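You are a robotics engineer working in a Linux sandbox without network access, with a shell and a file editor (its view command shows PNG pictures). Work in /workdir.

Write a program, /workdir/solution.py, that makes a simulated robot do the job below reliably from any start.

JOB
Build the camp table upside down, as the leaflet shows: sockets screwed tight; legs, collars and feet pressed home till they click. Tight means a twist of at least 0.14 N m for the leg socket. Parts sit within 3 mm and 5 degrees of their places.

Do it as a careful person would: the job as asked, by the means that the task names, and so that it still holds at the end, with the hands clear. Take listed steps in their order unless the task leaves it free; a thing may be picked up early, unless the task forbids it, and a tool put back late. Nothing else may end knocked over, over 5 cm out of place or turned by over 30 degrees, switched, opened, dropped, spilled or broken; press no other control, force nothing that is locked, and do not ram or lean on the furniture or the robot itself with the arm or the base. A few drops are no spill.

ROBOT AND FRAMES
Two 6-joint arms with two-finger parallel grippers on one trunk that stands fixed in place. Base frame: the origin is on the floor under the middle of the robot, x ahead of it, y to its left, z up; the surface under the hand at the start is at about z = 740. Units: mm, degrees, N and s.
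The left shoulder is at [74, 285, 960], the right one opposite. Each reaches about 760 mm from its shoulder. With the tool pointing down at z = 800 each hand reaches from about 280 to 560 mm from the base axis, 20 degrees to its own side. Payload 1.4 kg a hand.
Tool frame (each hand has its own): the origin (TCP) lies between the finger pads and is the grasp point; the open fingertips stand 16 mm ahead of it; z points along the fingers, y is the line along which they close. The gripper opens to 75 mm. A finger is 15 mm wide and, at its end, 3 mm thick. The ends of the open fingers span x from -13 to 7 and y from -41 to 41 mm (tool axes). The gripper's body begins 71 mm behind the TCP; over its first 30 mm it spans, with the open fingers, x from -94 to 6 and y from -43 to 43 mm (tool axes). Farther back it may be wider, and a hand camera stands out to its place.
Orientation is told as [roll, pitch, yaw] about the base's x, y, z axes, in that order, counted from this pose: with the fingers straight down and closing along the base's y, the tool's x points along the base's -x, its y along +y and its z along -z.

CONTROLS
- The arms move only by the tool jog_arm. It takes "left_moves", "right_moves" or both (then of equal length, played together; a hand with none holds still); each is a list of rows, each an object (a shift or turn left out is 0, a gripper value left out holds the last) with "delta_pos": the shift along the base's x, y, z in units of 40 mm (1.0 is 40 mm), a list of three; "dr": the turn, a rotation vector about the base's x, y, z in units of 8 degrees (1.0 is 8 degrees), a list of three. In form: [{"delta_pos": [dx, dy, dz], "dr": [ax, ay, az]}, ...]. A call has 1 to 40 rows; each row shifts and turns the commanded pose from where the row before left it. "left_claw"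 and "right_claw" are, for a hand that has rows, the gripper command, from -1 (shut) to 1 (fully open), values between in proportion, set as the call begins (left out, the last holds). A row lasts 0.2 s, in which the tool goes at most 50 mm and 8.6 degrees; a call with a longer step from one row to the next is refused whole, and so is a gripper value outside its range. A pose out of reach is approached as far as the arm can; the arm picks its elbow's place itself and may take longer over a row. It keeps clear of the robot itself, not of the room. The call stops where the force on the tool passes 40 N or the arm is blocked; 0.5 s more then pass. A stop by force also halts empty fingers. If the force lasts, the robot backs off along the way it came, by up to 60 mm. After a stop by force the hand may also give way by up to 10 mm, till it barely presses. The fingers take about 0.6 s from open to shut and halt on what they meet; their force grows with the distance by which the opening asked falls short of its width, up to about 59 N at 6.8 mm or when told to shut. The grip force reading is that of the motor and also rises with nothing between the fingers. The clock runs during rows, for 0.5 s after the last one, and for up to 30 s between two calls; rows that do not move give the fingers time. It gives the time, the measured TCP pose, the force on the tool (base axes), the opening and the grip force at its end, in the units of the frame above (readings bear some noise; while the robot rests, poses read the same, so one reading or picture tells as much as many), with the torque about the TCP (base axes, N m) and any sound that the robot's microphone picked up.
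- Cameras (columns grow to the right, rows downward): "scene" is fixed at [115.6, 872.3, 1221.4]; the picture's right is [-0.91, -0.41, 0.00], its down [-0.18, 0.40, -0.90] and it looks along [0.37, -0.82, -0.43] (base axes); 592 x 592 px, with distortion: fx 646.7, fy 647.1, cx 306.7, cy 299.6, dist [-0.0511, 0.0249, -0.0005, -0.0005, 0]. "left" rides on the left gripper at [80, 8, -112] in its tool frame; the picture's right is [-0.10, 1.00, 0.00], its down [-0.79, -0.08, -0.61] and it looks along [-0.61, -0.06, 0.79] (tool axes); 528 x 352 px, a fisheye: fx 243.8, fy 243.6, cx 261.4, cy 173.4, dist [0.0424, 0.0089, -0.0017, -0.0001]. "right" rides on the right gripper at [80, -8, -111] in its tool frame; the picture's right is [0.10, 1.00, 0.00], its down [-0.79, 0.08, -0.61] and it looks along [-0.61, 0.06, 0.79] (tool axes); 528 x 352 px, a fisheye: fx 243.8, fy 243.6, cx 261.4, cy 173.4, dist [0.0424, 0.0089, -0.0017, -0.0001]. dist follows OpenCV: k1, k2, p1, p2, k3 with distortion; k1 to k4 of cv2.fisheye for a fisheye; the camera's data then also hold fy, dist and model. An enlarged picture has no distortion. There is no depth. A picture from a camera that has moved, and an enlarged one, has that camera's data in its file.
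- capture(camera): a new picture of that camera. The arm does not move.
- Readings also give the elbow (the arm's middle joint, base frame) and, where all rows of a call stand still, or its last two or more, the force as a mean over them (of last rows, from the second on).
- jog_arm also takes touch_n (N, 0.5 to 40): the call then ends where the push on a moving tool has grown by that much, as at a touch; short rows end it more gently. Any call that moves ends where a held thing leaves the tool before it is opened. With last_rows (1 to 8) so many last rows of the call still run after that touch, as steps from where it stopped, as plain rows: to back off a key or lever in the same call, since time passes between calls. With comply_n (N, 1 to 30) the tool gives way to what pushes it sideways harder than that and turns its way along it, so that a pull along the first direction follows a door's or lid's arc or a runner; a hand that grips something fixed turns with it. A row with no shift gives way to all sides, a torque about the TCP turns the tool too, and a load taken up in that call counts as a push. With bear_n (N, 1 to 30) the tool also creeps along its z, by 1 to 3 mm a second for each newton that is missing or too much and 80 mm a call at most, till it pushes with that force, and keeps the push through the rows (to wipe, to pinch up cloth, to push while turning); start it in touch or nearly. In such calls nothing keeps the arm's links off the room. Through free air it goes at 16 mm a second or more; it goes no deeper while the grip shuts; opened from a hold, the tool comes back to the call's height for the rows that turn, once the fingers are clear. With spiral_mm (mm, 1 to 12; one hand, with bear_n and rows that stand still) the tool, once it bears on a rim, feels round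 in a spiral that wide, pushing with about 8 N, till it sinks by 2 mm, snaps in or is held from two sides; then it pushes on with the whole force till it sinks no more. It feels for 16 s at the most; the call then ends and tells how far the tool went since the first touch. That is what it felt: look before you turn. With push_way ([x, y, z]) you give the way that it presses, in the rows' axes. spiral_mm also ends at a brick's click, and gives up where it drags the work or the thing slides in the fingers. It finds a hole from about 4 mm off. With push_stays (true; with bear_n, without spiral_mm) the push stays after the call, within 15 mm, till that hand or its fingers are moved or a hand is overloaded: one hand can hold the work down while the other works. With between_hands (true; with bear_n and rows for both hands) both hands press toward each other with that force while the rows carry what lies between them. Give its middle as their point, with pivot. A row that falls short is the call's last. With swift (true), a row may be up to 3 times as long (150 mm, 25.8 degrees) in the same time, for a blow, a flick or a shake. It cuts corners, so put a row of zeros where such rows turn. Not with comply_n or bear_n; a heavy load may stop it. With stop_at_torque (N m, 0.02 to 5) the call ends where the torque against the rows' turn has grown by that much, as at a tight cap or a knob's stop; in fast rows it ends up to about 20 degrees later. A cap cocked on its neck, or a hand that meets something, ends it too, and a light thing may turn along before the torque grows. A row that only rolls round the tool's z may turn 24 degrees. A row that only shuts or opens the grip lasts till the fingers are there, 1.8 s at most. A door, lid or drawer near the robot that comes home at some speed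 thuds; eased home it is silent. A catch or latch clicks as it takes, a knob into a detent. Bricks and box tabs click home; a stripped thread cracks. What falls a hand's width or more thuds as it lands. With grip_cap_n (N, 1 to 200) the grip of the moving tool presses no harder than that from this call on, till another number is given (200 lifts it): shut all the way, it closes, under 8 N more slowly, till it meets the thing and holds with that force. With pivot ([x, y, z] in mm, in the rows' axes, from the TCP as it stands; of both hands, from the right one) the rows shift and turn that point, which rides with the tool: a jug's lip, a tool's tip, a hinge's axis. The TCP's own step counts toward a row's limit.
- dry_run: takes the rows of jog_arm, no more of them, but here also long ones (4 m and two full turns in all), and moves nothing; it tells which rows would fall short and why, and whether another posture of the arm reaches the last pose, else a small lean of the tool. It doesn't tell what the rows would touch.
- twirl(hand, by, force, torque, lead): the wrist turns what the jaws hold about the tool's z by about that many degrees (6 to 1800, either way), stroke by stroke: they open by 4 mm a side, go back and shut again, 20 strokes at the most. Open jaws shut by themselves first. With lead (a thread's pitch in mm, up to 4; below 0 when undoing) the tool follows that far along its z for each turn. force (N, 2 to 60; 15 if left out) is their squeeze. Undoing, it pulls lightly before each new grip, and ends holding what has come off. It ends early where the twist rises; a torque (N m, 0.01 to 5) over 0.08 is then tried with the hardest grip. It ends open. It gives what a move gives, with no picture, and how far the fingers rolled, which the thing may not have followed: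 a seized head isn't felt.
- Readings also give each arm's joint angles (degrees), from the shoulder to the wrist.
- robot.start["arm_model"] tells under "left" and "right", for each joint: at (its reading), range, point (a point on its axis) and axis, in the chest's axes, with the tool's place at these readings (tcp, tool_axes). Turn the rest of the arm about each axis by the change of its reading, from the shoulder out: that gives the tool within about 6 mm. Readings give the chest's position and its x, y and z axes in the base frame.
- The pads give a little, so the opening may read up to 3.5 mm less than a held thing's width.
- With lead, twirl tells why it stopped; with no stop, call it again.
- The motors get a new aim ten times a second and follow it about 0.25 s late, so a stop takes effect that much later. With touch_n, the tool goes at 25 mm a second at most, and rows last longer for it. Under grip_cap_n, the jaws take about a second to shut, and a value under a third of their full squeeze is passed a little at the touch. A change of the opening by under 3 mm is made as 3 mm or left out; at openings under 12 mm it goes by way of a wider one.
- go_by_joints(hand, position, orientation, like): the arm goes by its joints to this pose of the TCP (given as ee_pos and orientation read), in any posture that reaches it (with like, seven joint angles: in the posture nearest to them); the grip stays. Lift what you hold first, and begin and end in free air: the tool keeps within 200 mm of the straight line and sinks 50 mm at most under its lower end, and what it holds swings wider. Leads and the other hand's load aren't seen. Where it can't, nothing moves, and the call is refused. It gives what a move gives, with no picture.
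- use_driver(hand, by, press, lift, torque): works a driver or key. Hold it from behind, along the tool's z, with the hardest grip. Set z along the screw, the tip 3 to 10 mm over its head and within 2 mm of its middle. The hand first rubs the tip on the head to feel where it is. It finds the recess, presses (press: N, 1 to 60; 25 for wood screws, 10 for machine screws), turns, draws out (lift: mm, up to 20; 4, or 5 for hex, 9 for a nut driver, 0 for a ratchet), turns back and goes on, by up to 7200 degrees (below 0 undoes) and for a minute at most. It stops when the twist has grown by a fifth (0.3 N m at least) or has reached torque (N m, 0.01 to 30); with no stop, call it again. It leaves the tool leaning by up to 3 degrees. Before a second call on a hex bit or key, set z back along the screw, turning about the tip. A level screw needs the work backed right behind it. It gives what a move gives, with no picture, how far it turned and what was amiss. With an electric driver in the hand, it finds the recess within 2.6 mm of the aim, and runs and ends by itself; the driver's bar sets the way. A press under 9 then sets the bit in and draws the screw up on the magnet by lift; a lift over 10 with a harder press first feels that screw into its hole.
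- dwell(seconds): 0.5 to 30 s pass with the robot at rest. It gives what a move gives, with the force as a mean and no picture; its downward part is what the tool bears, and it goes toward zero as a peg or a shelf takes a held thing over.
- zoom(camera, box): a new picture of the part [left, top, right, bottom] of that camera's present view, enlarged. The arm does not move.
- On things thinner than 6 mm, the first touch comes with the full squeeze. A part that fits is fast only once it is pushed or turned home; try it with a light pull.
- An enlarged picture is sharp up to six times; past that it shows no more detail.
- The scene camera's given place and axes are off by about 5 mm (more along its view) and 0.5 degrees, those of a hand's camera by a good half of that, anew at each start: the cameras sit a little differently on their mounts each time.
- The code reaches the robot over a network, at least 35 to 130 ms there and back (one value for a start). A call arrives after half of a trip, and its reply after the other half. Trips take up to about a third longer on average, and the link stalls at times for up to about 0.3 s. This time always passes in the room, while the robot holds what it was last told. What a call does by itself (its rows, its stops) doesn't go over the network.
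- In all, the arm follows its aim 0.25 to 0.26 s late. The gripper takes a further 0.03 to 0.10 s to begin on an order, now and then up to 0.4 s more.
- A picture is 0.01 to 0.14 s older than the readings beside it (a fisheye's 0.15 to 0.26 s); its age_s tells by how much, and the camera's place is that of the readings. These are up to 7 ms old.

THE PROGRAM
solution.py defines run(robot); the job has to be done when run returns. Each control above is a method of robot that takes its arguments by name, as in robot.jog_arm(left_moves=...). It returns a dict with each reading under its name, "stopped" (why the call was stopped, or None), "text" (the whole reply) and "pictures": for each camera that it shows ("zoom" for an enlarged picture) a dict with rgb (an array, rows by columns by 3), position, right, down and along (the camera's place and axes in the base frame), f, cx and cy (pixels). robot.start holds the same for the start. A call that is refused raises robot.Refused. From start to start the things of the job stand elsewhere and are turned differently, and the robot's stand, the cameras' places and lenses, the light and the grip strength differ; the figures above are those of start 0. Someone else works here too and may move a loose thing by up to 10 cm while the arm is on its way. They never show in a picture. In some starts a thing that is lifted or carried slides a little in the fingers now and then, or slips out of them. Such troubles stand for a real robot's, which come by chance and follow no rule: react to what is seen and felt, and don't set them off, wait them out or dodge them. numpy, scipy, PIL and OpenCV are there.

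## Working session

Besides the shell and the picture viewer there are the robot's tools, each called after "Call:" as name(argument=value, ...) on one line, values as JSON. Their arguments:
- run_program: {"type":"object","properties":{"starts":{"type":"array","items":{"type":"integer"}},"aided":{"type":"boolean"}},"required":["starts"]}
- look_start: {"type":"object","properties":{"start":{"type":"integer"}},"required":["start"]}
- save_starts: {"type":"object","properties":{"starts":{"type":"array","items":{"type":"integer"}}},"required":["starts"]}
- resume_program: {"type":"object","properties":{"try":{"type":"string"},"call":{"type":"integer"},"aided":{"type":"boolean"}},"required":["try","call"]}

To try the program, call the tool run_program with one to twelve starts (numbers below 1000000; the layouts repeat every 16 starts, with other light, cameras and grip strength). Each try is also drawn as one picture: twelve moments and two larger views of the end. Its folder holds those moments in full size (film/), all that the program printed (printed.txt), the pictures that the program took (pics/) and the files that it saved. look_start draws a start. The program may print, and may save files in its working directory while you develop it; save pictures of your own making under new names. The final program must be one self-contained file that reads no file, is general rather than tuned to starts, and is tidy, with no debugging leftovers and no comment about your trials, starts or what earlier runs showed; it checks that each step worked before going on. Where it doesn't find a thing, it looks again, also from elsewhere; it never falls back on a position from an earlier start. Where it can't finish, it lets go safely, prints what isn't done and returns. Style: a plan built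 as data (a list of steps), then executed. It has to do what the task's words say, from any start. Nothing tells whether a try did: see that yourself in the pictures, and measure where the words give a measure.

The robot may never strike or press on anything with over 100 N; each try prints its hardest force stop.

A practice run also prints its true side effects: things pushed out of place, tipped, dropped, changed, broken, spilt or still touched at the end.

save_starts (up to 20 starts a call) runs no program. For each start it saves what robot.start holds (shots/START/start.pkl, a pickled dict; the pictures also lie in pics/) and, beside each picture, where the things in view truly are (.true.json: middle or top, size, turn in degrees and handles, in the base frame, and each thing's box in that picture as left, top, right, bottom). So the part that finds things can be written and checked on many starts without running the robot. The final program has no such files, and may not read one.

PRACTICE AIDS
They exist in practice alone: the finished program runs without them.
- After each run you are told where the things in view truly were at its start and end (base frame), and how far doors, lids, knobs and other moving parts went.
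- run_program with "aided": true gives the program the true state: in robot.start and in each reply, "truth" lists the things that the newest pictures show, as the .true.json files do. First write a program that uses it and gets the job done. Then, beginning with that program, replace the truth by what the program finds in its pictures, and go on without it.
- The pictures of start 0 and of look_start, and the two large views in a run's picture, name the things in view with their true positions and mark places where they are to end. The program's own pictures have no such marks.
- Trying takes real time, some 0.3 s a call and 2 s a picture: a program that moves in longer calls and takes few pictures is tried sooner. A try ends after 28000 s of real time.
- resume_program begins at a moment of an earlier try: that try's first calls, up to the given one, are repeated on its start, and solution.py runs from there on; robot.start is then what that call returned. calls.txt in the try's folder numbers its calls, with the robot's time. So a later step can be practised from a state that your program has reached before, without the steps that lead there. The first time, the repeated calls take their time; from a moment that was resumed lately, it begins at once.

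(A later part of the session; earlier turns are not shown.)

```bash
cd /workdir && cat src/i_skills.py
```

```text
# ---------------------------------------------------------------- the work

THREAD = 1080.0
LIGHT_GRIP = 9.0


@dataclass(frozen=True)
class Step:
    kind: str
    slot: int
    action: str


class Builder:
    def __init__(self, robot):
        pictures = robot.start["pictures"]
        seats = {hand: inverse(read_pose(robot.start, hand)) @ camera_pose(pictures[hand]) for hand in HANDS}
        self.robot, self.belief = robot, Belief(seats)
        self.arms = {hand: Arm(robot, hand, self.belief) for hand in HANDS}
        self.world = World(self.belief, self.arms)
        self.parked, self.lost_at = set(), None

    # ---- getting about

    def other(self, arm):
        return self.arms["left" if arm.hand == "right" else "right"]

    def travel(self, arm, joints):
        self.park(self.other(arm))
        self.drive(arm, joints)

    def drive(self, arm, joints):
        part = self.world.held(arm.hand)
        self.parked.discard(arm.hand)
        arm.follow(find_path(self.world, arm.hand, joints, arm.width, part and (part.kind, part.local)))

    def park(self, arm):
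        if arm.hand not in self.parked:
            self.drive(arm, PARKED[arm.hand])
            self.parked.add(arm.hand)

    # ---- looking

    def look(self, arm, view=None):
        """Corrects the belief from a picture, a wide one unless given, allowing for the top having been pushed."""
        view, covariance = view or arm.capture(), self.belief.covariance.copy()
        self.world.mask(view)
        for pushed in (0, 5, 15):
            self.belief.loosen("top", pushed * np.array([0.3, 1, 1]))
            if self.belief.observe(view, arm.hand, arm.joints):
                return view
        self.belief.covariance = covariance
        return view

    def watch(self, arm):
        """Has the other hand see where this one has pushed the top; returns how far it was turned clockwise."""
        watcher, before = self.other(arm), self.belief.value("top")[0]
        self.belief.loosen("top", [1.5, 3, 3])
        self.look(watcher, watcher.zoom(carry(self.belief.top, block((*-TOP_HALF, 0), (*TOP_HALF, 0)))))
        return before - self.belief.value("top")[0]

    def lookouts(self, arm, targets, distance, count, eyes=(), skip=(), beside=None):
        """Takes a hand's camera to several views of some points and yields each wide picture."""
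        eyes = list(eyes)
        for _ in range(count):
            for joints in viewpoints(self.world, arm.hand, targets, distance, eyes, skip, beside)[:3]:
                try:
                    (self.drive if beside else self.travel)(arm, joints)
                except Setback:
                    continue
                view = self.look(arm)
                eyes.append(view.frame[:3, 3])
                yield view
                break

    def close_up(self, arm, points, skip):
        view = arm.zoom(points)
        self.world.mask(view, skip, view.distance(np.mean(points, 0)) + 5)
        return view

    def get_bearings(self):
        """Finds the top, and calibrates both arms and their cameras against it."""
        pictures = self.robot.start["pictures"]
        views = [arm.view(pictures[hand]) for hand, arm in self.arms.items()]
        self.belief.begin(find_top(views + [View(pictures["scene"], camera_pose(pictures["scene"]))], BOARD_HEIGHT))
        for hand, arm in self.arms.items():
            self.look(arm)
        for hand, arm in self.arms.items():
            middle = self.belief.top[:3, 3] + (0, -60 * SIDE[hand], 0)
            for k, view in enumerate(self.lookouts(arm, [middle], 260, 4)):
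                if k == 0:
                    arm.find_fingers()

    def missing(self, kinds):
        return [kind for kind in kinds if sum(part.kind == kind for part in self.world.parts) < STOCK[kind]]

    def inspect(self, arm, view):
        """Identifies whatever stands out in a wide picture as a part that is still missing."""
        world = self.world
        for point, kinds in suspects(world, view)[:14]:
            if not self.missing(kinds) or self.part_at(point, 24):
                continue
            close = self.close_up(arm, point + block((-38, -38, -12), (38, 38, 20)), ())
            kind, fit = identify(world, close, point, [kind for kind in kinds if not SHAPES[kind].rod or self.missing([kind])])
            if fit.quality > GOOD_FIT and self.missing([kind]) and not self.part_at(carry(fit.frame, SHAPES[kind].middle), 18):
                world.parts.append(Part(kind, "board", inverse(self.belief.board) @ fit.frame))

    def part_at(self, point, radius):
        return any(norm(self.world.middle(part) - point) < radius for part in self.world.parts)

    def survey(self, kinds):
        """Looks over the table until all parts of these kinds are known."""
        places = [(-40, -280), (-60, -440), (-165, -130), (120, -470), (190, -300), (-165, -330), (-150, -530),
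                  (-165, 60), (0, 0), (60, -540), (200, -420), (-165, 250), (0, 300), (140, 100), (0, 480)]
        targets = [carry(self.belief.board, (x, y, 0)) for x, y in places]
        first, self.lost_at = [] if self.lost_at is None else [self.lost_at * (1, 1, 0) + BOARD_HEIGHT * UP], None
        for target in first + targets:
            hand = "left" if target[1] > 60 else "right"
            for view in self.lookouts(self.arms[hand], [target], 230, 1) if self.missing(kinds) else ():
                self.inspect(self.arms[hand], view)

    def relocate(self, arm, part):
        """Measures a loose part again from close by."""
        world, shape, before = self.world, SHAPES[part.kind], self.world.frame(part)
        middle = carry(before, shape.middle)
        if shape.height > 50 or shape.rod:
            view = self.close_up(arm, carry(before, shape.vertices[::12]), [part])
            fit = fit_shape([view], shape.pieces, before, doubt(0.7, [2, 2, 0.7]))
        else:
            view = self.close_up(arm, middle + block((-25, -25, -15), (25, 25, 15)), [part])
            turns = (-12, -6, 0, 6, 12) if before[2, 2] < 0.99 else (0,)
            guesses = [(part.kind, pose(at=middle) @ spin(UP, turn) @ moved(before, -middle)) for turn in turns]
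            fit = refine(world, view, part.kind, search(view, guesses, 10)[0][2])
        if fit.quality < GOOD_FIT - 0.1:
            world.parts.remove(part)
            self.lost_at = middle
            raise Setback(f"a {part.kind} isn't where it was")
        world.put(part, fit.frame, part.base)

    def measure_hold(self, arm, part):
        """Measures how a part sits in the fingers, where it may have slid or swung."""
        shape, tool, before = SHAPES[part.kind], arm.tool, self.world.frame(part)
        view = self.close_up(arm, carry(before, shape.vertices[::12]), [part])
        covariance = doubt([0.3, 3, 0.3], [0.7, 0.3, 0.7], tool[:3, :3]) + doubt(0, [0, 0, 2.5])
        fit = fit_shape([view], shape.pieces, before, covariance, inverse(part.local)[:3, 3])
        self.world.put(part, fit.frame, arm.hand)

    def gauge(self, arm, part, supports):
        """Measures a held part against what it goes on, with the other hand's camera as a second eye."""
        world, shape, shots = self.world, SHAPES[part.kind], []

        def shoot(viewer):
            for support in supports:
                if in_view(carry(inverse(viewer.tool), [world.mouth(support)]), viewer.width)[0]:
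                    around = world.mouth(support) + block((-20, -20, -20), (20, 20, 40))
                    shots.append((self.close_up(viewer, around, [part, *world.stack(support)]), support))

        shoot(arm)
        eyes = [view.frame[:3, 3] for view, _ in shots]
        mouths = np.array([world.mouth(support) for support in supports])
        for _ in self.lookouts(self.other(arm), mouths, 230, 4, eyes, [part, *supports], arm):
            shoot(self.other(arm))
            views = []
            for view, support in shots:
                found = anchored(view.without(shape.pieces, world.frame(part), 3), SHAPES[support.kind], world.frame(support))
                if found:
                    found.hidden = view.hidden
                    views.append(found)
            fit = fit_shape(views, shape.pieces, world.frame(part), doubt(1.5, 2.5), rounds=4)
            spread = np.linalg.eigvalsh(fit.covariance[3:5, 3:5])[-1] + np.radians(shape.rod) ** 2 * fit.covariance[2, 2]
            if fit.quality > 0.55 and spread < 0.45**2:
                world.put(part, fit.frame, arm.hand)
                return
        raise Setback(f"the {part.kind} and its seat can't be made out")

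    def confirm(self, arm, part):
        """Has the other hand check that a part which was just let go sits where it should."""
        world, shape, watcher = self.world, SHAPES[part.kind], self.other(arm)
        self.belief.loosen("top", [1.5, 3, 3])
        self.look(watcher)
        view = self.close_up(watcher, carry(world.frame(part), shape.vertices[::12]), world.stack(part))
        fit = fit_shape([view], shape.pieces, world.frame(part), doubt(0.3, [1, 1, 4]))
        return fit

    # ---- handling

    def grasp(self, part, move, squeeze=200):
        """Comes up to a part, measures it again if it is loose, and closes the fingers on it."""
        arm, grasp, world = self.arms[move.hand], move.grasp, self.world
        arm.grip(grasp.opening)
        self.travel(arm, self.belief.joints_for(arm.hand, world.frame(part) @ move.pick @ shift(z=-BACK_OFF)))
        self.look(arm)
        if part.slot is None:
            self.relocate(arm, part)
        tool = world.frame(part) @ move.pick
        arm.slide(tool @ shift(z=-20), 2.5)
        arm.slide(tool, 1.5)
        error = (inverse(arm.tool) @ tool)[:3, 3]
        arm.pinch(grasp, squeeze)
        part.base, part.local = arm.hand, shift(*error * (1, 0, 1)) @ inverse(move.pick)
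        return arm

    def hold_of(self, arm, part):
        return [replace(arm.grasp, frame=inverse(part.local))]

    def place(self, arm, part, stance):
        """Carries a held part to a stance and lowers it there; returns the tool's pose at which it is all down."""
        world = self.world
        base = "top" if world.level(stance.frame[:3, 3]) > self.belief.board[2, 3] else "board"
        cost, tool = Stance(world, part, stance.frame, supports=stance.supports, force=stance.force,
                            choices=self.hold_of(arm, part)).best(arm.hand)
        if np.isinf(cost):
            raise Setback(f"the {part.kind} can't be put there as it is held")
        local = inverse(world.base(base)) @ tool @ part.local

        def above(height):
            return moved(world.base(base) @ local, height * UP) @ inverse(part.local)

        self.travel(arm, self.belief.joints_for(arm.hand, above(stance.rise)))
        self.look(arm)
        self.measure_hold(arm, part)
        mouth = stance.rise - HOVER
        for attempt in range(4 if stance.supports else 0):
            if attempt == 3:
                raise Setback(f"the {part.kind} didn't go on")
            arm.slide(above(stance.rise), 2.5)
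            self.gauge(arm, part, stance.supports)
            arm.slide(above(mouth + 3.5), 1.3)
            if arm.seek(above(mouth)):
                break
            arm.ease()
            self.belief.loosen("top", [0.7, 2, 2])
        else:
            arm.slide(above(5), 2.0)
        arm.lower(above(0), THREAD / 300 if part.kind == "socket" and stance.supports else -1)
        return above(0)

    def release(self, arm, part, frame):
        """Lets go of a part, which comes to rest at this pose, and backs off."""
        arm.ease()
        arm.grip(arm.grasp.opening)
        self.world.put(part, frame, "top" if self.world.level(frame[:3, 3]) > self.belief.board[2, 3] else "board")
        arm.back_off()

    def set_down(self, arm, part, stance):
        self.release(arm, part, self.place(arm, part, stance) @ part.local)

    def goals(self, part, step):
        frame = self.belief.top @ home(step.kind, step.slot)
        supports = [self.world.fitted(*support) for support in supports_of(step.kind, step.slot)]
        return [Stance(self.world, part, moved(frame, short * UP), supports=supports, force=15 * (step.action == "press"),
                       extra=short / 25) for short in ((0, 20, 40) if step.action == "thread" else (0,))]

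    def deliver(self, step):
        """Starts a part on its seat, regripping on the way as needed; ends holding it there."""
        target = (self.belief.top @ home(step.kind, step.slot))[:3, 3]
        self.survey([step.kind])
        for part in sorted(self.world.loose(step.kind), key=lambda part: norm(self.world.middle(part) - target)):
            for _ in range(5):
                moves = route(self.world, part, self.goals(part, step))
                if not moves:
                    break
                arm = self.grasp(part, moves[0])
                arm.slide(moved(arm.tool, LIFT * UP))
                if len(moves) == 1:
                    seat = self.place(arm, part, moves[0].target)
                    part.slot = step.slot
                    return arm, part, seat
                self.set_down(arm, part, moves[0].target)
        raise Setback(f"no {step.kind} can be reached")

    # ---- fastening

    def screw(self, step):
        """Spins a socket down with fingers that slip once it is seated, then tightens it till the top turns along."""
        world, part, seat = self.world, self.world.fitted(step.kind, step.slot), home(step.kind, step.slot)
        if part is None:
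            arm, part, _ = self.deliver(step)
            self.release(arm, part, self.belief.top @ seat @ shift(z=THREAD / 300))
            self.confirm(arm, part)
        origin = world.frame(part)[:3, 3]
        hand, grasp, spins = longest_stroke(world, part, pose(at=origin))
        arm = self.arms[hand]

        def tools(turns):
            return pose(at=world.frame(part)[:3, 3]) @ spin(UP, spins[0] - turns) @ grasp.frame

        arm.grip(grasp.opening)
        self.travel(arm, self.belief.joints_for(hand, tools(0) @ shift(z=-BACK_OFF)))
        self.look(arm)
        while not part.done:
            if part.turned > 2.5 * THREAD:
                raise Setback("the socket doesn't get tight")
            arm.slide(tools(0), 2.0)
            arm.pinch(grasp, LIGHT_GRIP)
            run = np.linspace(0, spins[0] - spins[-1], 2 + int((spins[0] - spins[-1]) / 7.5))
            homeward = np.clip(0.6 * (origin - world.frame(part)[:3, 3]), -4, 4) * (1, 1, 0)
            turned = arm.twist(moved(tools(run), np.outer(run / run[-1], homeward)))
            arm.grip(grasp.opening)
            part.turned += turned
            part.local = seat @ shift(z=max(0.0, THREAD - part.turned) / 300)
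            self.watch(arm)
            arm.play(arm.reading_for(tools(run[run < turned + 4][::-1])))
            if part.turned > THREAD + 60:
                arm.slide(tools(0), 2.0)
                arm.pinch(grasp)
                for turn in range(8, 37, 4):
                    arm.play([arm.pushing(tools(turn), 1.5)])
                    part.done = self.watch(arm) > 1.5
                    if part.done:
                        break
                arm.play([arm.reading_for(tools(turn))], rest=0)
                arm.grip(grasp.opening)
        arm.back_off()

    def press(self, step):
        """Presses a part home, harder and harder till it clicks."""
        part, frame = self.world.fitted(step.kind, step.slot), self.belief.top @ home(step.kind, step.slot)
        clicks = sum(arm.clicks for arm in self.arms.values())
        if part is None:
            arm, part, seat = self.deliver(step)
        else:
            arm = self.grasp(part, firmest_move(self.world, part))
            seat = arm.tool
        for force in range(3, 34, 3):
            if sum(arm.clicks for arm in self.arms.values()) > clicks:
                part.done = True
                break
            arm.play([arm.pushing(moved(seat, UP * (arm.tool[2, 3] - seat[2, 3])), force)])
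        self.release(arm, part, self.belief.top @ home(step.kind, step.slot))
        self.confirm(arm, part)
        if not part.done:
            raise Setback(f"the {part.kind} didn't click")

    def thread(self, step):
        """Slides a brace down two legs."""
        arm, part, _ = self.deliver(step)
        self.release(arm, part, self.belief.top @ home(step.kind, step.slot))
        self.confirm(arm, part)
        part.done = True

    # ---- the whole job

    def put_away(self, arm, part):
        """Sets a held part down in the handiest place."""
        options = stages(self.world, part, self.world.middle(part), self.hold_of(arm, part))
        self.set_down(arm, part, min(options, key=lambda stance: stance.best(arm.hand)[0]))

    def recover(self):
        """Frees both hands after a setback, and sees where the top has got to."""
        for arm in self.arms.values():
            part = self.world.held(arm.hand)
            arm.ease()
            if part and arm.width < arm.grasp.width - 5:
                self.world.parts.remove(part)
                self.lost_at = self.world.middle(part)
            elif part and part.slot is None:
                arm.slide(moved(arm.tool, 15 * UP))
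                self.put_away(arm, part)
            elif part:
                self.release(arm, part, self.world.frame(part))
            elif arm.hand not in self.parked:
                arm.grip(max(arm.width, arm.grasp.opening if arm.grasp else OPEN))
                arm.back_off()

    def perform(self, step):
        getattr(self, step.action)(step)

    def build(self, steps):
        for step in steps:
            for _ in range(3):
                try:
                    self.perform(step)
                    break
                except Setback as setback:
                    print(setback)
                    self.recover()
            else:
                return


PLAN = ([Step("socket", slot, "screw") for slot in (1, 3, 0, 2)]
        + [Step("leg", slot, "press") for slot in (1, 0, 3, 2)]
        + [Step("long brace", slot, "thread") for slot in (0, 2)]
        + [Step("short brace", slot, "thread") for slot in (0, 1)]
        + [Step("collar", slot, "press") for slot in (1, 0, 3, 2)]
        + [Step("foot", slot, "press") for slot in (1, 0, 3, 2)])


def run(robot):
    builder = Builder(robot)
    builder.get_bearings()
    builder.survey(STOCK)
    builder.build(PLAN)
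```

```bash
cd /workdir && cat build.py dev/tail.py dev/o dev/lib.py dev/sub.py; ls dev runs
```

```text
"""build.py | build.py dev [run/cp.pkl [until]] [x=dev/file.py]"""
import glob,sys
s=''.join(open(f).read().rstrip('\n')+'\n\n\n' for f in sorted(glob.glob('/workdir/src/[a-z]_*.py'))).rstrip('\n')+'\n'
x=[a[2:] for a in sys.argv if a.startswith('x=')];A=[a for a in sys.argv if not a.startswith('x=')]
if len(A)>1:
    res=A[2] if len(A)>2 else None;until=int(A[3]) if len(A)>3 else None
    s+=open('/workdir/dev/tail.py').read()+f"RESUME={res and '/workdir/runs/'+res!r};UNTIL={until}\n"
    for f in x: s+=open(f).read()
    if res: print([l for l in open('/workdir/runs/'+res.split('/')[0]+'/out.txt') if 'CHECKPOINT '+res.split('/')[1][:-4]+' ' in l])
compile(s,'s','exec');open('/workdir/solution.py','w').write(s)


# ================= dev harness
import sys,os,pickle,time,traceback,inspect as _insp
from PIL import Image
np.set_printoptions(precision=1,suppress=True,linewidth=200)
_NAMES={'leg socket':'socket','lock collar':'collar','rubber foot':'foot','table leg':'leg','long brace':'long brace','short brace':'short brace'}
class _R:
    def __init__(s,r): s.r=r;s.start=r.start;s.n=0;s.clock=0;s.truth=r.start.get('truth');s.pics=0
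    def __getattr__(s,k):
        f=getattr(s.r,k)
        if k=='Refused': return f
        def g(**a):
            s.n+=1;o=f(**a);k=='jog_arm' and _jog(s,a,o);s.clock=o.get('clock',s.clock);s.pics+=k in('zoom','capture')
            if o.get('truth'): s.truth=o['truth']
            return o
        return g
_G={}
def _jog(s,a,o):
    for h in HANDS:
        if h+'_moves' not in a: continue
        c=_G.setdefault('cmd',{}).get(h)
        if c is None: c=read_pose(o,h)
        else:
            for r in a[h+'_moves']: c=nudged(c,np.r_[np.multiply(r.get('dr',[0,0,0]),8),np.multiply(r.get('delta_pos',[0,0,0]),40)])
        if o['stopped']: c=read_pose(o,h)
        _G['cmd'][h]=c;fr=[x.function for x in _insp.stack(0)[2:7] if x.function not in('g','play','_play2')]
        open('jog.txt','a').write(f"{s.n} {h} {fr[0]} {len(a[h+'_moves'])} "+' '.join(f'{x:.2f}' for x in np.r_[backward(h,c),backward(h,read_pose(o,h))])+'\n')
def _dump(tag,*a):
    def slim(v):
        if isinstance(v,list): return [slim(x) for x in v]
        if isinstance(v,View): return ('view',cv2.imencode('.png',v.rgb,[cv2.IMWRITE_PNG_COMPRESSION,1])[1],np.packbits(v.hidden),v.lens,v.frame,v.slack)
        return v
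    _G['j']=_G.get('j',0)+1;os.makedirs('dump',exist_ok=True);pickle.dump([slim(x) for x in a],open(f"dump/{_G['r'].n:04d}_{_G['j']}_{tag.replace(' ','')}.pkl",'wb'))
def _log(*a): _G['f'].write(f"[{_G['r'].n} {_G['r'].clock:.0f}] "+'  '*_G.get('d',0)+' '.join(str(x) for x in a)+'\n')
def _fmt(x):
    if isinstance(x,Part): return f'<{x.kind} {x.base} {x.slot}>'
    if isinstance(x,Arm): return x.hand
    if isinstance(x,Stance): return f'S{x.frame[:3,3]}t{angle(x.frame[:3,2],UP):.0f}'
    if isinstance(x,Move): return f'M({x.hand} ga{angle(x.pick[:3,2],-UP):.0f}{"+-"[int(x.grasp.frame[0,2]<0)]} w{x.grasp.width} {x.grasp.frame[:3,3]} {_fmt(x.target)})'
    if isinstance(x,np.ndarray): return str(x[:3,3]) if x.shape==(4,4) else str(x) if x.size<8 else '..'
    if isinstance(x,(list,tuple)): return '['+' '.join(map(_fmt,x[:6]))+']'
    if isinstance(x,float): return f'{x:.2f}'
    if isinstance(x,View): return 'view'
    return str(x)[:90]
def _trace(cls,name):
    f=getattr(cls,name)
    def g(self,*a,**k):
        _log(name,*map(_fmt,a));_G['d']=_G.get('d',0)+1
        try:
            o=f(self,*a,**k)
            if o is not None and not isinstance(o,(Arm,tuple)): _log('=',_fmt(o))
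            return o
        except Setback as e:
            if not getattr(e,'said',0): _log('SETBACK',e);e.said=1
            raise
        finally: _G['d']-=1
    setattr(cls,name,g)
def _pic(v,lines,tag):
    im=np.clip(v.rgb*(150/max(np.percentile(v.rgb,80),40)),0,255).astype(np.uint8)
    cs,_=cv2.findContours(v.hidden,cv2.RETR_LIST,cv2.CHAIN_APPROX_NONE);cv2.drawContours(im,cs,-1,(255,255,0),1)
    for l in lines:
        for u in v.project(l.points): cv2.circle(im,(int(round(u[0])),int(round(u[1]))),1,(255,0,0),-1)
    os.makedirs('dbg',exist_ok=True);Image.fromarray(im).save(f"dbg/{_G['r'].n:04d}_{tag.replace(' ','')}.jpg",quality=88)
_fit=fit_shape
def fit_shape(views,pieces,frame,cov,pivot=(0,0,0),*a,**k):
    f=_fit(views,pieces,frame,cov,pivot,*a,**k);kind=next((n for n,s in SHAPES.items() if s.pieces is pieces),'x');who=sys._getframe(1).f_code.co_name
    if any(fr.function=='identify' for fr in _insp.stack(0)[1:6]): return f
    _dump(who+'_'+kind,views,kind,frame,cov,pivot)
    _log('fit',kind,carry(f.frame,pivot),f'tilt {angle(f.frame[:3,2],UP):.1f} q{f.quality:.2f} n{len(f.matched)} moved',twist_between(frame@shift(*pivot),f.frame@shift(*pivot)))
    if who in('gauge','confirm'): _log('  sd',np.sqrt(np.diag(f.covariance))*10,'eyes',*[(v.frame[:3,3]-f.frame[:3,3]).round() for v in views])
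    _G['i']=_G.get('i',0)+1
    for k,v in enumerate(views): _pic(v,[silhouette(v,pieces,f.frame)],f"{who}_{kind}_{_G['i']}_{k}")
    return f
_ident=identify
def identify(world,view,point,kinds):
    kind,f=_ident(world,view,point,kinds);_log('identify',point,kinds,'->',kind,carry(f.frame,SHAPES[kind].middle),f'tilt {angle(f.frame[:3,2],UP):.0f} q{f.quality:.2f}')
    _pic(view,[silhouette(view,SHAPES[kind].pieces,f.frame)],'id_'+kind);return kind,f
_obs=Belief.observe
def _observe(self,view,hand,joints,fixed=()):
    rel=lambda:inverse(self.top)@self.tool(hand,joints);a=rel();b4=copy.deepcopy(vars(self));s4=self.state;o=_obs(self,view,hand,joints,fixed)
    if self.state is s4: o=f'IGNORED {o}' and (_log('obs ignored'),_dump('obs',view,b4,hand,joints),_pic(view,[straight_edges(view,self.top,rim_runs(TOP_HALF,14,TOP_THICK,'green'),5)],'obs'),o)[-1]
    _log('obs',hand[0],'zoom' if fixed else '',o,'tool/top moved',twist_between(a,rel()),'top',self.value('top'),'board',self.value('board'))
    if fixed or not o: _pic(view,[silhouette(view,p,self.top@pl) for p,pl in fixed]+[straight_edges(view,self.top,rim_runs(TOP_HALF,14,TOP_THICK,'green'),5)],'obs')
    return o
Belief.observe=_observe
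_play=Arm.play
def _play2(self,aims,rest=1,**o):
    try: _play(self,aims,rest,**o)
    finally:
        r=self.reply;h=self.hand;who=sys._getframe(1).f_code.co_name
        extra=[l for l in r['text'].split('\n') if not l.startswith(('left_','right_','chest','clock')) and l.strip() and 'joints allow' not in l]
        F=np.array(r[h+'_force'])
        if who not in('settle','slide','follow') or extra or norm(F)>6:
            _log('.',who,self.tool[:3,3],'lag',twist_between(self.reading,self.aim),'F',F,'Mz',r[h+'_moment'][2],'w',r[h+'_grip_width'],*[e[:330] for e in extra])
Arm.play=_play2
for _n,_f in list(vars(Builder).items()):
    if callable(_f) and _n[0]!='_' and not _insp.isgeneratorfunction(_f) and _n not in('other','watch','look','close_up','missing','part_at','goals','drive','park','travel','hold_of'): _trace(Builder,_n)
for _n in('lower','seek'): _trace(Arm,_n)
def _save(b,name):
    st={k:v for k,v in vars(b).items() if k not in('robot','arms','world','belief')}
    st['n_']=_G['r'].n;st['k_']=_G.get('k',0)
    pickle.dump((vars(b.belief),[vars(p) for p in b.world.parts],st,{h:{k:v for k,v in vars(a).items() if k not in('robot','belief')} for h,a in b.arms.items()},_G['start']),open(f'{name}.pkl','wb'));_log('CHECKPOINT',name,'pics',_G['r'].pics,'cpu',round(time.process_time()))
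_perform=Builder.perform
def _perform2(self,step):
    _G['k']=k=PLAN.index(step)
    if not os.path.exists(f'cp{k:02d}.pkl'): _save(self,f'cp{k:02d}')
    return _perform(self,step)
Builder.perform=_perform2
_run=run
def run(robot):
    _G['f']=sys.stdout=open('out.txt','w',buffering=1);r=_G['r']=_R(robot);_G['start']={k:v for k,v in robot.start.items() if k!='truth'}
    try:
        if not RESUME: _run(r)
        else:
            bel,parts,st,arms,start=pickle.load(open(RESUME,'rb'));r.start=_G['start']=start;b=Builder(r);vars(b.belief).update(bel);b.world.parts=[p for p in b.world.parts if p.kind in('cup','stud') and not any(q['kind']=='cup' for q in parts)]+[Part(**p) for p in parts];vars(b).update(st)
            for p in b.world.parts:
                if p.done or p.kind=='stud': p.local=home(p.kind if p.done else 'socket',p.slot)
            for h in HANDS: vars(b.arms[h]).update(arms[h])
            if any(norm(b.arms[h].joints-PARKED[h])>5 for h in b.parked): b.parked=set()
            k=int(RESUME[-6:-4]) if RESUME[-6:-4].isdigit() else st.get('k_',0);r.n=st.get('n_',0)
            if hasattr(b,'build'): b.build(PLAN[k:UNTIL])
            else:
                for step in PLAN[k:UNTIL]: b.perform(step)
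            _save(b,f'cp{UNTIL or 20:02d}')
    except Exception: _log('CRASH',''.join(traceback.format_exc().splitlines(True)[-9:]))
    _log('END pics',r.pics,'cpu',round(time.process_time()))
#!/bin/bash
# usage: o run [from] [to] [all]
f=/workdir/runs/$1/out.txt
awk -v a=${2:-0} -v b=${3:-999999} '{n=substr($1,2)+0; if($1 ~ /^\[/) cur=n; if(cur>=a && cur<=b) print}' $f | { if [ -z "$4" ]; then grep -v -e ' obs ' -e ' \. ' -e 'relocate' -e 'measure_hold' -e 'hover ' -e '  = ' -e ' release' -e 'survey \[' -e 'inspect '; else cat; fi; } | sed -e 's/  */ /g' | cut -c1-${W:-190}
import glob,os
_src=os.environ.get('SRC','/workdir/src')
for _f in sorted(glob.glob(_src+'/[a-z]_*.py')): exec(compile(open(_f).read(),_f,'exec'),globals())
np.set_printoptions(precision=2,suppress=True,linewidth=170)

import pickle
def undump(p):
    def fat(v):
        if isinstance(v,list): return [fat(x) for x in v]
        if isinstance(v,tuple) and len(v) and isinstance(v[0],str) and v[0]=='view':
            rgb=cv2.imdecode(v[1],1);w=View(dict(v[3],rgb=rgb),v[4]);w.hidden=np.unpackbits(v[2])[:w.hidden.size].reshape(w.hidden.shape).copy();w.slack=v[5];return w
        return v
    return fat(pickle.load(open(p,'rb')))
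def draw(v,lines,path=None):
    from PIL import Image
    im=np.clip(v.rgb*(150/max(np.percentile(v.rgb,80),40)),0,255).astype(np.uint8)
    cs,_=cv2.findContours(v.hidden,cv2.RETR_LIST,cv2.CHAIN_APPROX_NONE);cv2.drawContours(im,cs,-1,(255,255,0),1)
    for l in lines:
        for u in v.project(l.points): cv2.circle(im,(int(round(u[0])),int(round(u[1]))),1,(255,0,0),-1)
    if path: Image.fromarray(im).save(path)
    return im
def sub(f,a,b,n=1):
    p='/workdir/src/'+f if not f.startswith('/') else f
    s=open(p).read();assert s.count(a)>=1,(f,a);assert n==0 or s.count(a)==1,('multi',f,a);open(p,'w').write(s.replace(a,b))
def subfn(f,start,end,new):
    """replace from the text 'start' up to (not including) the text 'end'"""
    p='/workdir/src/'+f;s=open(p).read();i=s.index(start);j=s.index(end,i+1) if end else len(s);open(p,'w').write(s[:i]+new+s[j:])
dev:
__pycache__
cam.py
dbg.py
fake.py
fingers.py
fiterr.py
jog.py
kin.py
lib.py
loc0.py
loc005.pkl
mv.py
o
prof.py
stiff.py
sub.py
t1.py
t10.py
t11.py
t2.py
t3.py
t4.py
t5.py
t6.py
t7.py
t8.py
t9.py
tail.py
x1.py
x2.py
xp.py
z006.pkl

runs:
002_start1
003_start0
004_start0
005_start0
005_start15
006_start0
007_start0
008_start0
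008_start1
008_start2
008_start3
008_start4
008_start5
008_start6
008_start7
009_start0
009_start6
010_start6
011_start7
012_start7
013_start7
014_start1
014_start10
015_start0
015_start3
015_start6
015_start7
016_start7
017_start7
018_start7
019_start7
020_start7
021_start7
022_start7
023_start7
```

Call:
resume_program(try="022_start7", call=492)

```text
start 7: the program ran to its end; ended at 1081 s after 146 calls; force stops 0; side effects: none; picture: runs/024_start7/film.png
truly, at the start (base frame, mm): long brace middle [535.0, 335.0, 763.0], turned 0.0 degrees; short brace middle [535.0, 219.0, 763.0], turned 0.0 degrees; long brace middle [535.0, 277.0, 763.0], turned 0.0 degrees; short brace middle [535.0, 161.0, 763.0], turned 0.0 degrees; leg socket middle [565.0, -507.0, 754.0], turned 122.0 degrees; table leg middle [650.0, -262.0, 831.0], turned -90.0 degrees; lock collar middle [492.0, -247.0, 757.0], turned 143.0 degrees; rubber foot middle [542.0, -251.0, 762.0], turned -130.0 degrees; leg socket middle [341.0, -123.0, 760.0], turned -165.0 degrees; table leg middle [650.0, -319.0, 831.0], turned -90.0 degrees; lock collar middle [378.0, -238.0, 757.0], turned -111.0 degrees; rubber foot middle [617.0, -314.0, 762.0], turned 3.0 degrees; leg socket middle [356.0, -310.0, 754.0], turned 74.0 degrees; table leg middle [650.0, -376.0, 831.0], turned -90.0 degrees; lock collar middle [486.0, -398.0, 757.0], turned -3.0 degrees; rubber foot middle [565.0, -376.0, 762.0], turned -90.0 degrees
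truly, at the end (base frame, mm): long brace middle [535.0, 335.0, 763.0], turned 0.0 degrees; short brace middle [535.0, 219.0, 763.0], turned 0.0 degrees; long brace middle [535.0, 277.0, 763.0], turned 0.0 degrees; short brace middle [535.0, 161.0, 763.0], turned 0.0 degrees; leg socket middle [565.0, -507.0, 754.0], turned 122.0 degrees; table leg middle [650.0, -262.0, 831.0], turned -90.0 degrees; lock collar middle [492.0, -247.0, 757.0], turned 143.0 degrees; rubber foot middle [542.0, -251.0, 762.0], turned -130.0 degrees; leg socket middle [616.0, 101.0, 777.0], turned -141.0 degrees; table leg middle [650.0, -319.0, 831.0], turned -90.0 degrees; lock collar middle [378.0, -238.0, 757.0], turned -111.0 degrees; rubber foot middle [617.0, -314.0, 762.0], turned 3.0 degrees; leg socket middle [589.0, -157.0, 777.0], turned -147.0 degrees; table leg middle [650.0, -376.0, 831.0], turned -90.0 degrees; lock collar middle [489.0, -394.0, 757.0], turned -7.0 degrees; rubber foot middle [565.0, -376.0, 762.0], turned -90.0 degrees
```

```bash
cd /workdir && W=230 dev/o 024_start7 0 9999 all | head -150
```

```text
[492 0] build [Step(kind='socket', slot=0, action='screw') Step(kind='socket', slot=2, action='screw') Step(kind='leg', slot=1, action='press') Step(kind='leg', slot=0, action='press') Step(kind='leg', slot=3, action='press') Step
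[492 0] CHECKPOINT cp02 pics 0 cpu 1
[492 0] perform Step(kind='socket', slot=0, action='screw')
[492 0] screw Step(kind='socket', slot=0, action='screw')
[492 0] deliver Step(kind='socket', slot=0, action='screw')
[492 0] survey [socket]
[492 0] grasp <socket board None> M(right ga100+ w30 [-9.4 0. 4.9] S[ 426.9 -271.4 767.3]t96)
[493 833] . grip [ 286. -259.4 1047.4] lag [-0.1 0. 0.2 0.1 0.5 0.1] F [ 0.8 -0.5 0.1] Mz 0.02 w 43.7
[496 840] obs r True tool/top moved [ 0.2 -0.3 0.1 0.3 1. 0.6] top [ -2.1 515.4 -33.5] board [ -1.4 536.4 -59.6 750.6]
[496 840] relocate right <socket board None>
[497 840] fit socket [ 350.7 -315.6 752.4] tilt 96.5 q0.72 n148 moved [-0.2 0. 0.2 0.3 1. -1.3]
[500 845] . grip [ 343.1 -328.3 762.5] lag [-0.1 -0.4 -0. 0.9 -0.7 0.8] F [-1.3 0.8 0.5] Mz 0.03 w 28.4
[501 846] set_down right <socket right None> S[ 426.9 -271.4 767.3]t96
[501 846] place right <socket right None> S[ 426.9 -271.4 767.3]t96
[503 852] obs r True tool/top moved [ 0.1 -0.2 0.4 -0.5 3. 0.6] top [ -2.1 515.2 -34.8] board [ -1.4 536.3 -59.8 750.9]
[503 852] measure_hold right <socket right None>
[504 852] fit socket [ 427.5 -274.6 811.9] tilt 98.0 q0.82 n102 moved [ 0.8 0.1 -0.3 -0.3 -0. 1.8]
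[505 854] lower [ 426.9 -276.6 774.6] -1
[506 856] = -0.50
[506 856] = [ 426.9 -276.6 774.6]
[506 856] release right <socket right None> [ 426.6 -271.5 767.5]
[507 857] . ease [ 426. -277.5 774.7] lag [ 0. -0.1 0. 0.1 0.7 -0.6] F [-0.7 0.4 0.1] Mz 0.0 w 28.4
[508 858] . grip [ 425.7 -278. 774.7] lag [ 0. -0.1 0.1 0.4 1.3 -0.6] F [-0.2 0.3 0. ] Mz -0.01 w 44.4
[509 860] grasp <socket board None> M(right ga60+ w24 [-8.2 0. 39.1] S[ 595.4 -167.8 756.9]t0)
[510 861] . grip [ 427.2 -275.9 810.6] lag [ 0. 0.4 -0.2 -1.6 0.6 -0.1] F [0.6 0.3 0.8] Mz -0.04 w 38.4
[512 864] obs r True tool/top moved [-0.2 -0. 0. -0. -0.3 -0.3] top [ -2.1 515.2 -34.8] board [ -1.4 536.3 -59.9 750.8]
[512 864] relocate right <socket board None>
[513 864] fit socket [ 425.6 -294.2 765. ] tilt 96.7 q0.91 n111 moved [ 0.3 0.1 -1.6 0.1 0.6 0.1]
[516 868] . grip [ 425.1 -314.3 770.8] lag [-0.1 -0.1 -0.1 -0.6 -0.5 -0.4] F [-1.2 0.5 0.2] Mz 0.01 w 22.3
[517 870] place right <socket right None> S[ 595.4 -167.8 756.9]t0
[519 877] obs r True tool/top moved [ 0.1 -0.2 -0.1 0.6 -0.5 1. ] top [ -2.1 515.2 -34.7] board [ -1.4 536.3 -59.8 750.8]
[519 877] measure_hold right <socket right None>
[520 877] fit socket [ 587.4 -170. 819.9] tilt 0.9 q0.89 n78 moved [ 0.2 0.3 0. 0.2 0.4 -1.1]
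[521 878] gauge right <socket right None> [<stud top 0>]
[524 883] obs l True tool/top moved [ 0.3 0.3 0.1 -1.9 1.3 -0.7] top [ -2.1 515.6 -35.8] board [ -1.5 536.3 -60.7 751.1]
[525 883] fit stud [ 595.3 -167.9 770.3] tilt 0.0 q0.72 n32 moved [-0. -0. 0. -0.5 0.9 2. ]
[525 883] fit stud [ 596. -167.8 768.1] tilt 0.0 q0.90 n31 moved [ 0. -0. 0. 0.2 1. -0.1]
[525 883] fit socket [ 594.6 -168.4 779. ] tilt 1.1 q0.91 n168 moved [ 0.3 0.6 0.1 0. 0.2 -1.7]
[525 883] sd [ 4. 3.7 14.5 2.1 2. 4.5] eyes [-128. -51. 29.] [-142. 271. 153.]
[528 887] seek [ 587.6 -171.6 810.9]
[529 888] . seek [ 588.4 -172.1 809.3] lag [-0.1 0.5 0.2 -0.7 0.6 -2. ] F [-0.8 0. -0.1] Mz -0.02 w 22.1
[530 889] . seek [ 587.4 -172.1 806.5] lag [-0.1 0.8 0.3 -1.8 -0. -2.6] F [0.5 0.5 0.1] Mz 0.02 w 22.1
[531 890] . seek [ 588.6 -173.2 806.3] lag [ 0.1 0.2 0.5 -1. 1.7 -0.8] F [-0.9 1. 0. ] Mz -0.04 w 22.1
[531 890] = True
[531 890] lower [ 587.6 -171.6 799.7] 3.60
[532 891] = 3.53
[532 891] = [ 587.6 -171.6 799.7]
[532 891] release right <socket right 0> [ 595.7 -168.8 760.7]
[533 892] . ease [ 589. -174.1 804.3] lag [-0. 0.1 0.3 -0.8 1.1 -1.1] F [-0.5 0.1 -0.3] Mz -0.01 w 22.1
[534 894] . grip [ 589.3 -174.3 804.5] lag [-0. 0.1 0.3 -1.1 1.3 -1.3] F [0. 0.2 0. ] Mz 0.01 w 38.1
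[535 895] confirm right <socket top 0>
[536 895] obs l True tool/top moved [-0. -0.1 -0.1 0.3 -0.7 0.2] top [ -2. 515.7 -35.3] board [ -1.5 536.4 -60.9 751.1]
[537 895] fit socket [ 596.7 -167.7 761.4] tilt 0.1 q0.84 n135 moved [-0. 0.1 -0. 0.7 0.5 0.7]
[537 895] sd [2.7 2. 3. 3.3 6.2 3. ] eyes [-144. 271. 171.]
[537 895] = Fit(frame=array([[ 1. , 0. , 0. , 596.7],
 [ -0. , 1. , 0. , -167.7]
[538 898] . grip [ 559.3 -182.4 820.9] lag [-0.1 0.1 -0.3 -0.1 -1.3 1. ] F [ 0.6 0. -1.2] Mz 0.05 w 44.0
[541 906] obs r True tool/top moved [-0. 0.5 0.4 -3.1 2. -1.3] top [ -2.2 516.5 -35.7] board [ -1.5 536.7 -60.7 750.8]
[545 911] SETBACK something is in the right hand's way
something is in the right hand's way
[545 911] recover
[546 912] . ease [ 298.7 344. 1054.9] lag [-0.1 -0.1 -0. 0.2 -0.1 0.1] F [ 1. -0.4 0.5] Mz 0.0 w 43.5
[547 913] . ease [ 593.4 -173.3 792.3] lag [0. 0. 0. 0.1 0. 0. ] F [ 1.4 -0.2 -0.3] Mz 0.0 w 44.0
[548 914] . grip [ 593.4 -173.3 792.3] lag [0. 0. 0. 0.1 0. 0. ] F [ 1.3 0.7 -0.2] Mz 0.0 w 44.0
[549 916] . slide [ 588.9 -190.1 822.9] lag [-0.1 -0.1 -0.1 1.7 -0.9 0.7] F [-7.7 0. -0.7] Mz -0.03 w 44.0
[549 916] perform Step(kind='socket', slot=0, action='screw')
[549 916] screw Step(kind='socket', slot=0, action='screw')
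[550 917] . grip [ 590.1 -189.5 825.2] lag [-0.1 0.2 -0. 0.5 -1.5 -1.7] F [-1.3 0.6 -1.1] Mz 0.0 w 44.0
[552 918] obs r True tool/top moved [-0. -0. 0. -0.2 -0. 0. ] top [ -2.2 516.7 -35.6] board [ -1.5 536.8 -60.6 750.8]
[556 923] . settle [ 595. -173.2 796.8] lag [ 0.2 0. 0.3 0.9 -0.2 2.2] F [ 6.8 0.6 -0.2] Mz 0.01 w 44.0
[557 926] . grip [ 595.4 -173.5 798.8] lag [-0.1 0.2 0.1 -0.5 0.3 -2. ] F [-0.2 0. -0.6] Mz -0.01 w 24.7
[558 930] . twist [ 593.5 -163.2 798.7] lag [-0.6 -0.2 -0.6 0.1 -2. 0.3] F [-2.1 -2. -0.1] Mz 0.01 w 24.7
[559 932] . grip [ 594. -163. 799.9] lag [-0.6 -0.3 -0.4 -0.4 -2.1 -0.9] F [0.6 0.3 0.2] Mz 0.02 w 43.5
[560 932] obs l True tool/top moved [-0.4 0.3 -0.2 -2.3 2.3 -0.4] top [ -2.3 516.2 -39.1] board [ -1.7 537.2 -61.6 751.7]
[561 937] . screw [ 594. -176.7 798.9] lag [ 1. -0.6 0.1 1.1 -0.4 0.9] F [-4.4 -0.7 -0.4] Mz 0.01 w 43.5
[563 940] . grip [ 595.9 -176.3 800.4] lag [-0.2 0.3 -0.3 -1.8 -0.4 -1.3] F [-2.5 0.1 -0.2] Mz -0.01 w 24.1
[564 945] . twist [ 592.5 -164. 800.3] lag [-0.7 -1.2 -0.9 0.9 -2.6 -0.6] F [-3.1 -0.8 0.5] Mz 0.08 w 23.1
[565 946] . grip [ 594.1 -164. 801.9] lag [-0.6 -1. -0.8 -0.7 -2.6 -2.3] F [-1.9 0.1 0.8] Mz 0.01 w 44.0
[566 946] obs l True tool/top moved [-0. -0. 0.1 -0.6 -0.7 -0.2] top [ -2.5 515.6 -39. ] board [ -1.7 537.2 -61.7 751.8]
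[567 951] . screw [ 592.6 -177.1 800.2] lag [ 1.3 -0.3 0. 1.5 -0.2 -0.8] F [-3.4 -0.5 -1.1] Mz 0.01 w 44.0
[572 958] . grip [ 595.1 -177.9 802.6] lag [-0. -0.3 -0.3 1.5 0.6 2.2] F [-2.4 -1. 0.8] Mz 0.02 w 23.3
[573 963] . twist [ 592.2 -164.8 802. ] lag [-1. 0. -0.6 0.6 -2. -3. ] F [2.5 0.7 0.7] Mz 0.03 w 23.0
[574 965] . grip [ 592.3 -164.9 802.4] lag [-1. 0. -0.7 0.5 -1.9 -3.4] F [-0.2 -0.8 -0.1] Mz -0.04 w 43.9
[575 965] obs l True tool/top moved [-0. 0. 0. -0.3 -0. -0.1] top [ -2.5 515.6 -39.1] board [ -1.7 537.2 -61.9 751.9]
[576 970] . screw [ 592.5 -178.7 795.1] lag [ 1.3 -0.9 -0.1 1.5 1.3 4.1] F [-3.6 -0.8 -0.1] Mz -0.01 w 43.9
[580 975] . grip [ 593.9 -176.3 800.6] lag [-0. 0.4 0.1 -0.8 -0.8 -0.9] F [ 1.8 0. -0.4] Mz 0.03 w 23.6
[581 980] . twist [ 591.8 -164.5 800.4] lag [-0.4 -1. -0.5 1.2 -2.2 -1.4] F [-2.3 -1.1 0.3] Mz 0.0 w 23.5
[582 982] . grip [ 592.9 -164.2 801.3] lag [-0.5 -0.8 -0.4 0.1 -2.6 -2.4] F [-2.1 -1.3 -0.4] Mz 0.03 w 44.5
[583 982] obs l True tool/top moved [-0. 0. 0.2 -0.7 -0.7 -0.1] top [ -2.7 515.1 -39.1] board [ -1.8 537.2 -62. 751.9]
[584 986] . screw [ 594.4 -176.8 801.5] lag [ 1.1 0.2 0.3 -1.3 -0.9 -3. ] F [-2. 0.6 0.9] Mz 0.01 w 44.5
[587 991] . grip [ 593.4 -177.8 799.1] lag [-0.2 0.4 -0.3 -1. -0.2 -1.9] F [-1.7 -0.4 -0.1] Mz 0.02 w 24.0
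[588 996] . twist [ 590.6 -164.7 798.5] lag [-0.6 -0.6 -0.5 1.9 -2.1 -0. ] F [-2.6 -1.3 0.3] Mz 0.03 w 24.0
[589 998] . grip [ 592. -164.2 799.6] lag [-0.7 -0.5 -0.4 0.5 -2.6 -1.1] F [-1. -0.3 0.2] Mz 0.04 w 43.9
[590 998] obs l True tool/top moved [-0. 0. 0.1 -0.3 -0.3 -0.1] top [ -2.8 514.9 -39. ] board [ -1.8 537.2 -62.1 751.9]
[591 1002] . screw [ 591.2 -177.4 798.6] lag [ 1.1 -0.5 -0.2 1.4 -0.3 -0.3] F [-4.8 0. 0.6] Mz -0.03 w 43.9
[593 1006] . grip [ 593. -177. 799.5] lag [-0.3 0.1 0.1 -1.6 -0.5 -0.9] F [-0.9 -0.7 -0.4] Mz 0.05 w 24.3
[594 1011] . twist [ 591.1 -166.7 798.8] lag [-0.6 -1.4 -0.3 1.3 -0. -0.6] F [-7.7 -3. 0.6] Mz 0.0 w 24.5
[595 1012] . grip [ 592.9 -165.5 799.6] lag [-0.8 -1. -0.4 -0.5 -1.3 -1.5] F [ 1.5 -0.1 0.5] Mz 0.01 w 44.4
[596 1012] obs l True tool/top moved [ 0. 0. 0.2 -0.5 -0.9 -0.1] top [ -2.9 514.3 -38.7] board [ -1.8 537.2 -62.2 752. ]
[597 1017] . screw [ 593.6 -176.2 798.6] lag [ 1.1 0. 0.1 -1.8 -1.5 -0.9] F [3.2 0.8 0.7] Mz -0.03 w 44.4
[599 1019] . settle [ 592.5 -178.2 796.4] lag [ 0.2 -0. -0.2 -0.8 0.7 1.3] F [ 6.6 0.4 -0.5] Mz 0.03 w 44.4
[600 1021] . grip [ 592.2 -178.3 795.7] lag [0. 0. 0. 0.3 0.1 0.7] F [-2.1 0.3 -0.1] Mz 0.03 w 24.8
[601 1026] . twist [ 589. -164.6 796. ] lag [-1. -0.6 -0.3 2.9 -2.2 1.7] F [-0.2 -0.3 -0.2] Mz 0.05 w 24.8
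[602 1028] . grip [ 590. -165. 797.8] lag [-0.7 -0.4 -0.2 1.9 -1.8 -0.1] F [-1.2 -0.5 -0.3] Mz 0.04 w 43.9
[603 1028] obs l True tool/top moved [ 0. 0. 0.1 -0.3 -0.2 -0. ] top [ -3. 514.1 -38.8] board [ -1.8 537.2 -62.3 752. ]
[604 1032] . screw [ 591. -177.4 799.8] lag [ 1.1 -0.1 0.2 0.3 -0.4 -2.4] F [-4.7 0.1 0.4] Mz -0.06 w 43.9
[606 1034] . settle [ 589.8 -178.4 793.2] lag [ 0.1 -0.4 -0.2 1.5 0.7 4.2] F [ 6.3 1.7 -0.5] Mz -0.01 w 43.9
[609 1039] . grip [ 591.7 -178.8 791.7] lag [-0.1 0. 0.3 -0.5 0.1 3.2] F [-2.3 -0.9 0.9] Mz 0.01 w 25.2
[610 1044] . twist [ 589.7 -164.8 793.4] lag [-1. -1.4 -0.2 2.1 -2.1 4. ] F [6.3 3.6 0. ] Mz 0.03 w 24.8
[611 1045] . grip [ 589.6 -164.6 791.6] lag [-0.8 -1.4 -0.3 2.3 -2.3 5.9] F [1.4 0.5 0.4] Mz 0.01 w 43.9
[612 1045] obs l True tool/top moved [ 0. 0. 0. -0.2 -0.1 -0. ] top [ -3.1 514. -38.8] board [ -1.8 537.2 -62.4 752. ]
[613 1050] . screw [ 589.7 -177.7 795.4] lag [ 1.3 -0.5 0.4 1.4 -0.2 1.6] F [-3.1 -0.5 0.3] Mz -0.04 w 43.9
[616 1055] . grip [ 592.7 -178.3 799.7] lag [-0.4 0.4 -0.1 -0.1 0.2 -4.2] F [2. 0.6 0.8] Mz -0.02 w 23.6
[617 1060] . twist [ 594.5 -169.3 800.1] lag [ 0.2 0.2 0.3 -2.9 2.5 -3.3] F [-6.2 -3.6 -0.1] Mz 0.02 w 24.1
[618 1061] . grip [ 592.8 -168.1 799.1] lag [ 0.1 -0.2 0.2 -1.1 1.3 -2.2] F [-1.4 -0.6 0. ] Mz 0.01 w 44.0
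[619 1061] obs l True tool/top moved [ 0. 0. -0.1 0.4 0.8 -0. ] top [ -2.9 514.4 -39. ] board [ -1.8 537.2 -62.5 752. ]
[620 1066] . screw [ 592.2 -177.7 799.2] lag [ 0.9 -0.1 0.1 -0.4 -0.2 -2.4] F [-2.4 0.2 -0.4] Mz -0.02 w 44.0
[623 1070] . grip [ 592.6 -177.1 795.5] lag [-0.2 0. -0. -0.1 0.1 1.1] F [-2.5 -0.8 0. ] Mz -0.17 w 23.5
[624 1071] . screw [ 590.3 -176.8 795.5] lag [-0.9 1.3 -0.7 -3.8 -2.8 -6.3] F [7.1 0.7 1.1] Mz 0.18 w 22.8
[625 1071] obs l True tool/top moved [ 0. -0. 0.2 -0.8 -0.7 -0.1] top [ -3.2 513.8 -39.1] board [ -1.8 537.2 -62.6 752. ]
[626 1072] . screw [ 588.3 -177. 795.1] lag [-0.9 1.4 -1.1 -3.5 -2.9 -6. ] F [ 1.2 -0.6 0.6] Mz 0.1 w 22.6
[627 1072] obs l True tool/top moved [-0. -0. 0.3 -1.3 -1.2 -0.1] top [ -3.5 513. -39.2] board [ -1.8 537.2 -62.6 752.1]
[628 1073] . screw [ 587.8 -178.7 795.6] lag [-0.9 1.7 -1.3 -5.1 -1.5 -6.5] F [6.3 0.8 1.3] Mz 0.13 w 22.8
[629 1073] obs l True tool/top moved [ 0. -0. 0.1 -0.3 -0.2 -0. ] top [ -3.5 512.9 -39.3] board [ -1.8 537.2 -62.7 752.1]
[630 1075] . screw [ 585.7 -178.2 794.6] lag [-0.7 1.5 -1.3 -3.8 -2. -5.6] F [-6. -1.2 0.7] Mz 0.13 w 22.8
[631 1075] obs l True tool/top moved [ 0. -0. 0.1 -0.6 -0.4 -0. ] top [ -3.7 512.6 -39.4] board [ -1.8 537.2 -62.7 752.1]
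[632 1076] . screw [ 584.9 -177.8 795.1] lag [-0.9 1.9 -2.2 -4.1 -2.6 -6.1] F [ 1.6 -0.7 1.5] Mz 0.26 w 22.8
[633 1076] obs l True tool/top moved [-0. -0. 0.3 -2. -1.5 -0. ] top [ -4. 512.5 -39.3] board [ -1.8 537.2 -62.8 752.1]
[634 1077] . screw [ 583.3 -178.1 794.8] lag [-0.5 1.8 -1.9 -3.8 -2.4 -5.8] F [-2.2 -0.7 1.3] Mz 0.34 w 22.8
[635 1077] obs l True tool/top moved [ -0. -0. 3.8 -30.8 -22.7 -0. ] top [ -7.8 520.3 -34.4] board [ -1.8 537.2 -62.8 752.2]
[636 1078] . screw [ 583.4 -177.1 795.9] lag [-0.1 0.5 -1.9 0.7 -1.3 0.9] F [ 2.2 -0.1 -0.2] Mz 0.27 w 22.8
[637 1080] . grip [ 581.1 -177. 794.1] lag [-0.3 -0.2 -0.6 3. -1.4 2.8] F [ 0.5 -0.4 -0.6] Mz 0.02 w 43.7
[638 1081] CRASH self.perform(step)
 ~~~~~~~~~~~~^^^^^^
 File "solution.py", line 2116, in _perform2
 if not os.path.exists(f'cp{k:02d}.pkl'): _save(self,f'cp{k:02d}')
 ~~~~~^^^^^^^^^^^^^^^^^^^
 File "solution.py", line 2112, in _save
 pickle.dump((vars(b.belief),[vars(p) for p in b.world.parts],st,{h:{k:v for k,v in vars(a).items() if k not in('robot','belief')} for h,a in b.arms.items()},_G['start']),open(f'{name}.pkl','wb'));_log('CHECKPOINT',name,'pics',_G[
 ~~~~~~~~~~~^^^^^^^^^^^^^^^^^^^^^^^^^^^^^^^^^^^^^^^^^^^^^^^^^^^^^^^^^^^^^^^^^^^^^^^^^^^^^^^^^^^^^^^^^^^^^^^^^^^^^^^^^^^^^^^^^^^^^^^^^^^^^^^^^^^^^^^^^^^^^^^^^^^^^^^^^^^^^^^^^^^^^^^^^^^^^^^^^^^^^^^^
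_pickle.PicklingError: Can't pickle <class '<run_path>.Grasp'>: import of module '<run_path>' failed

[638 1081] END pics 30 cpu 20
```

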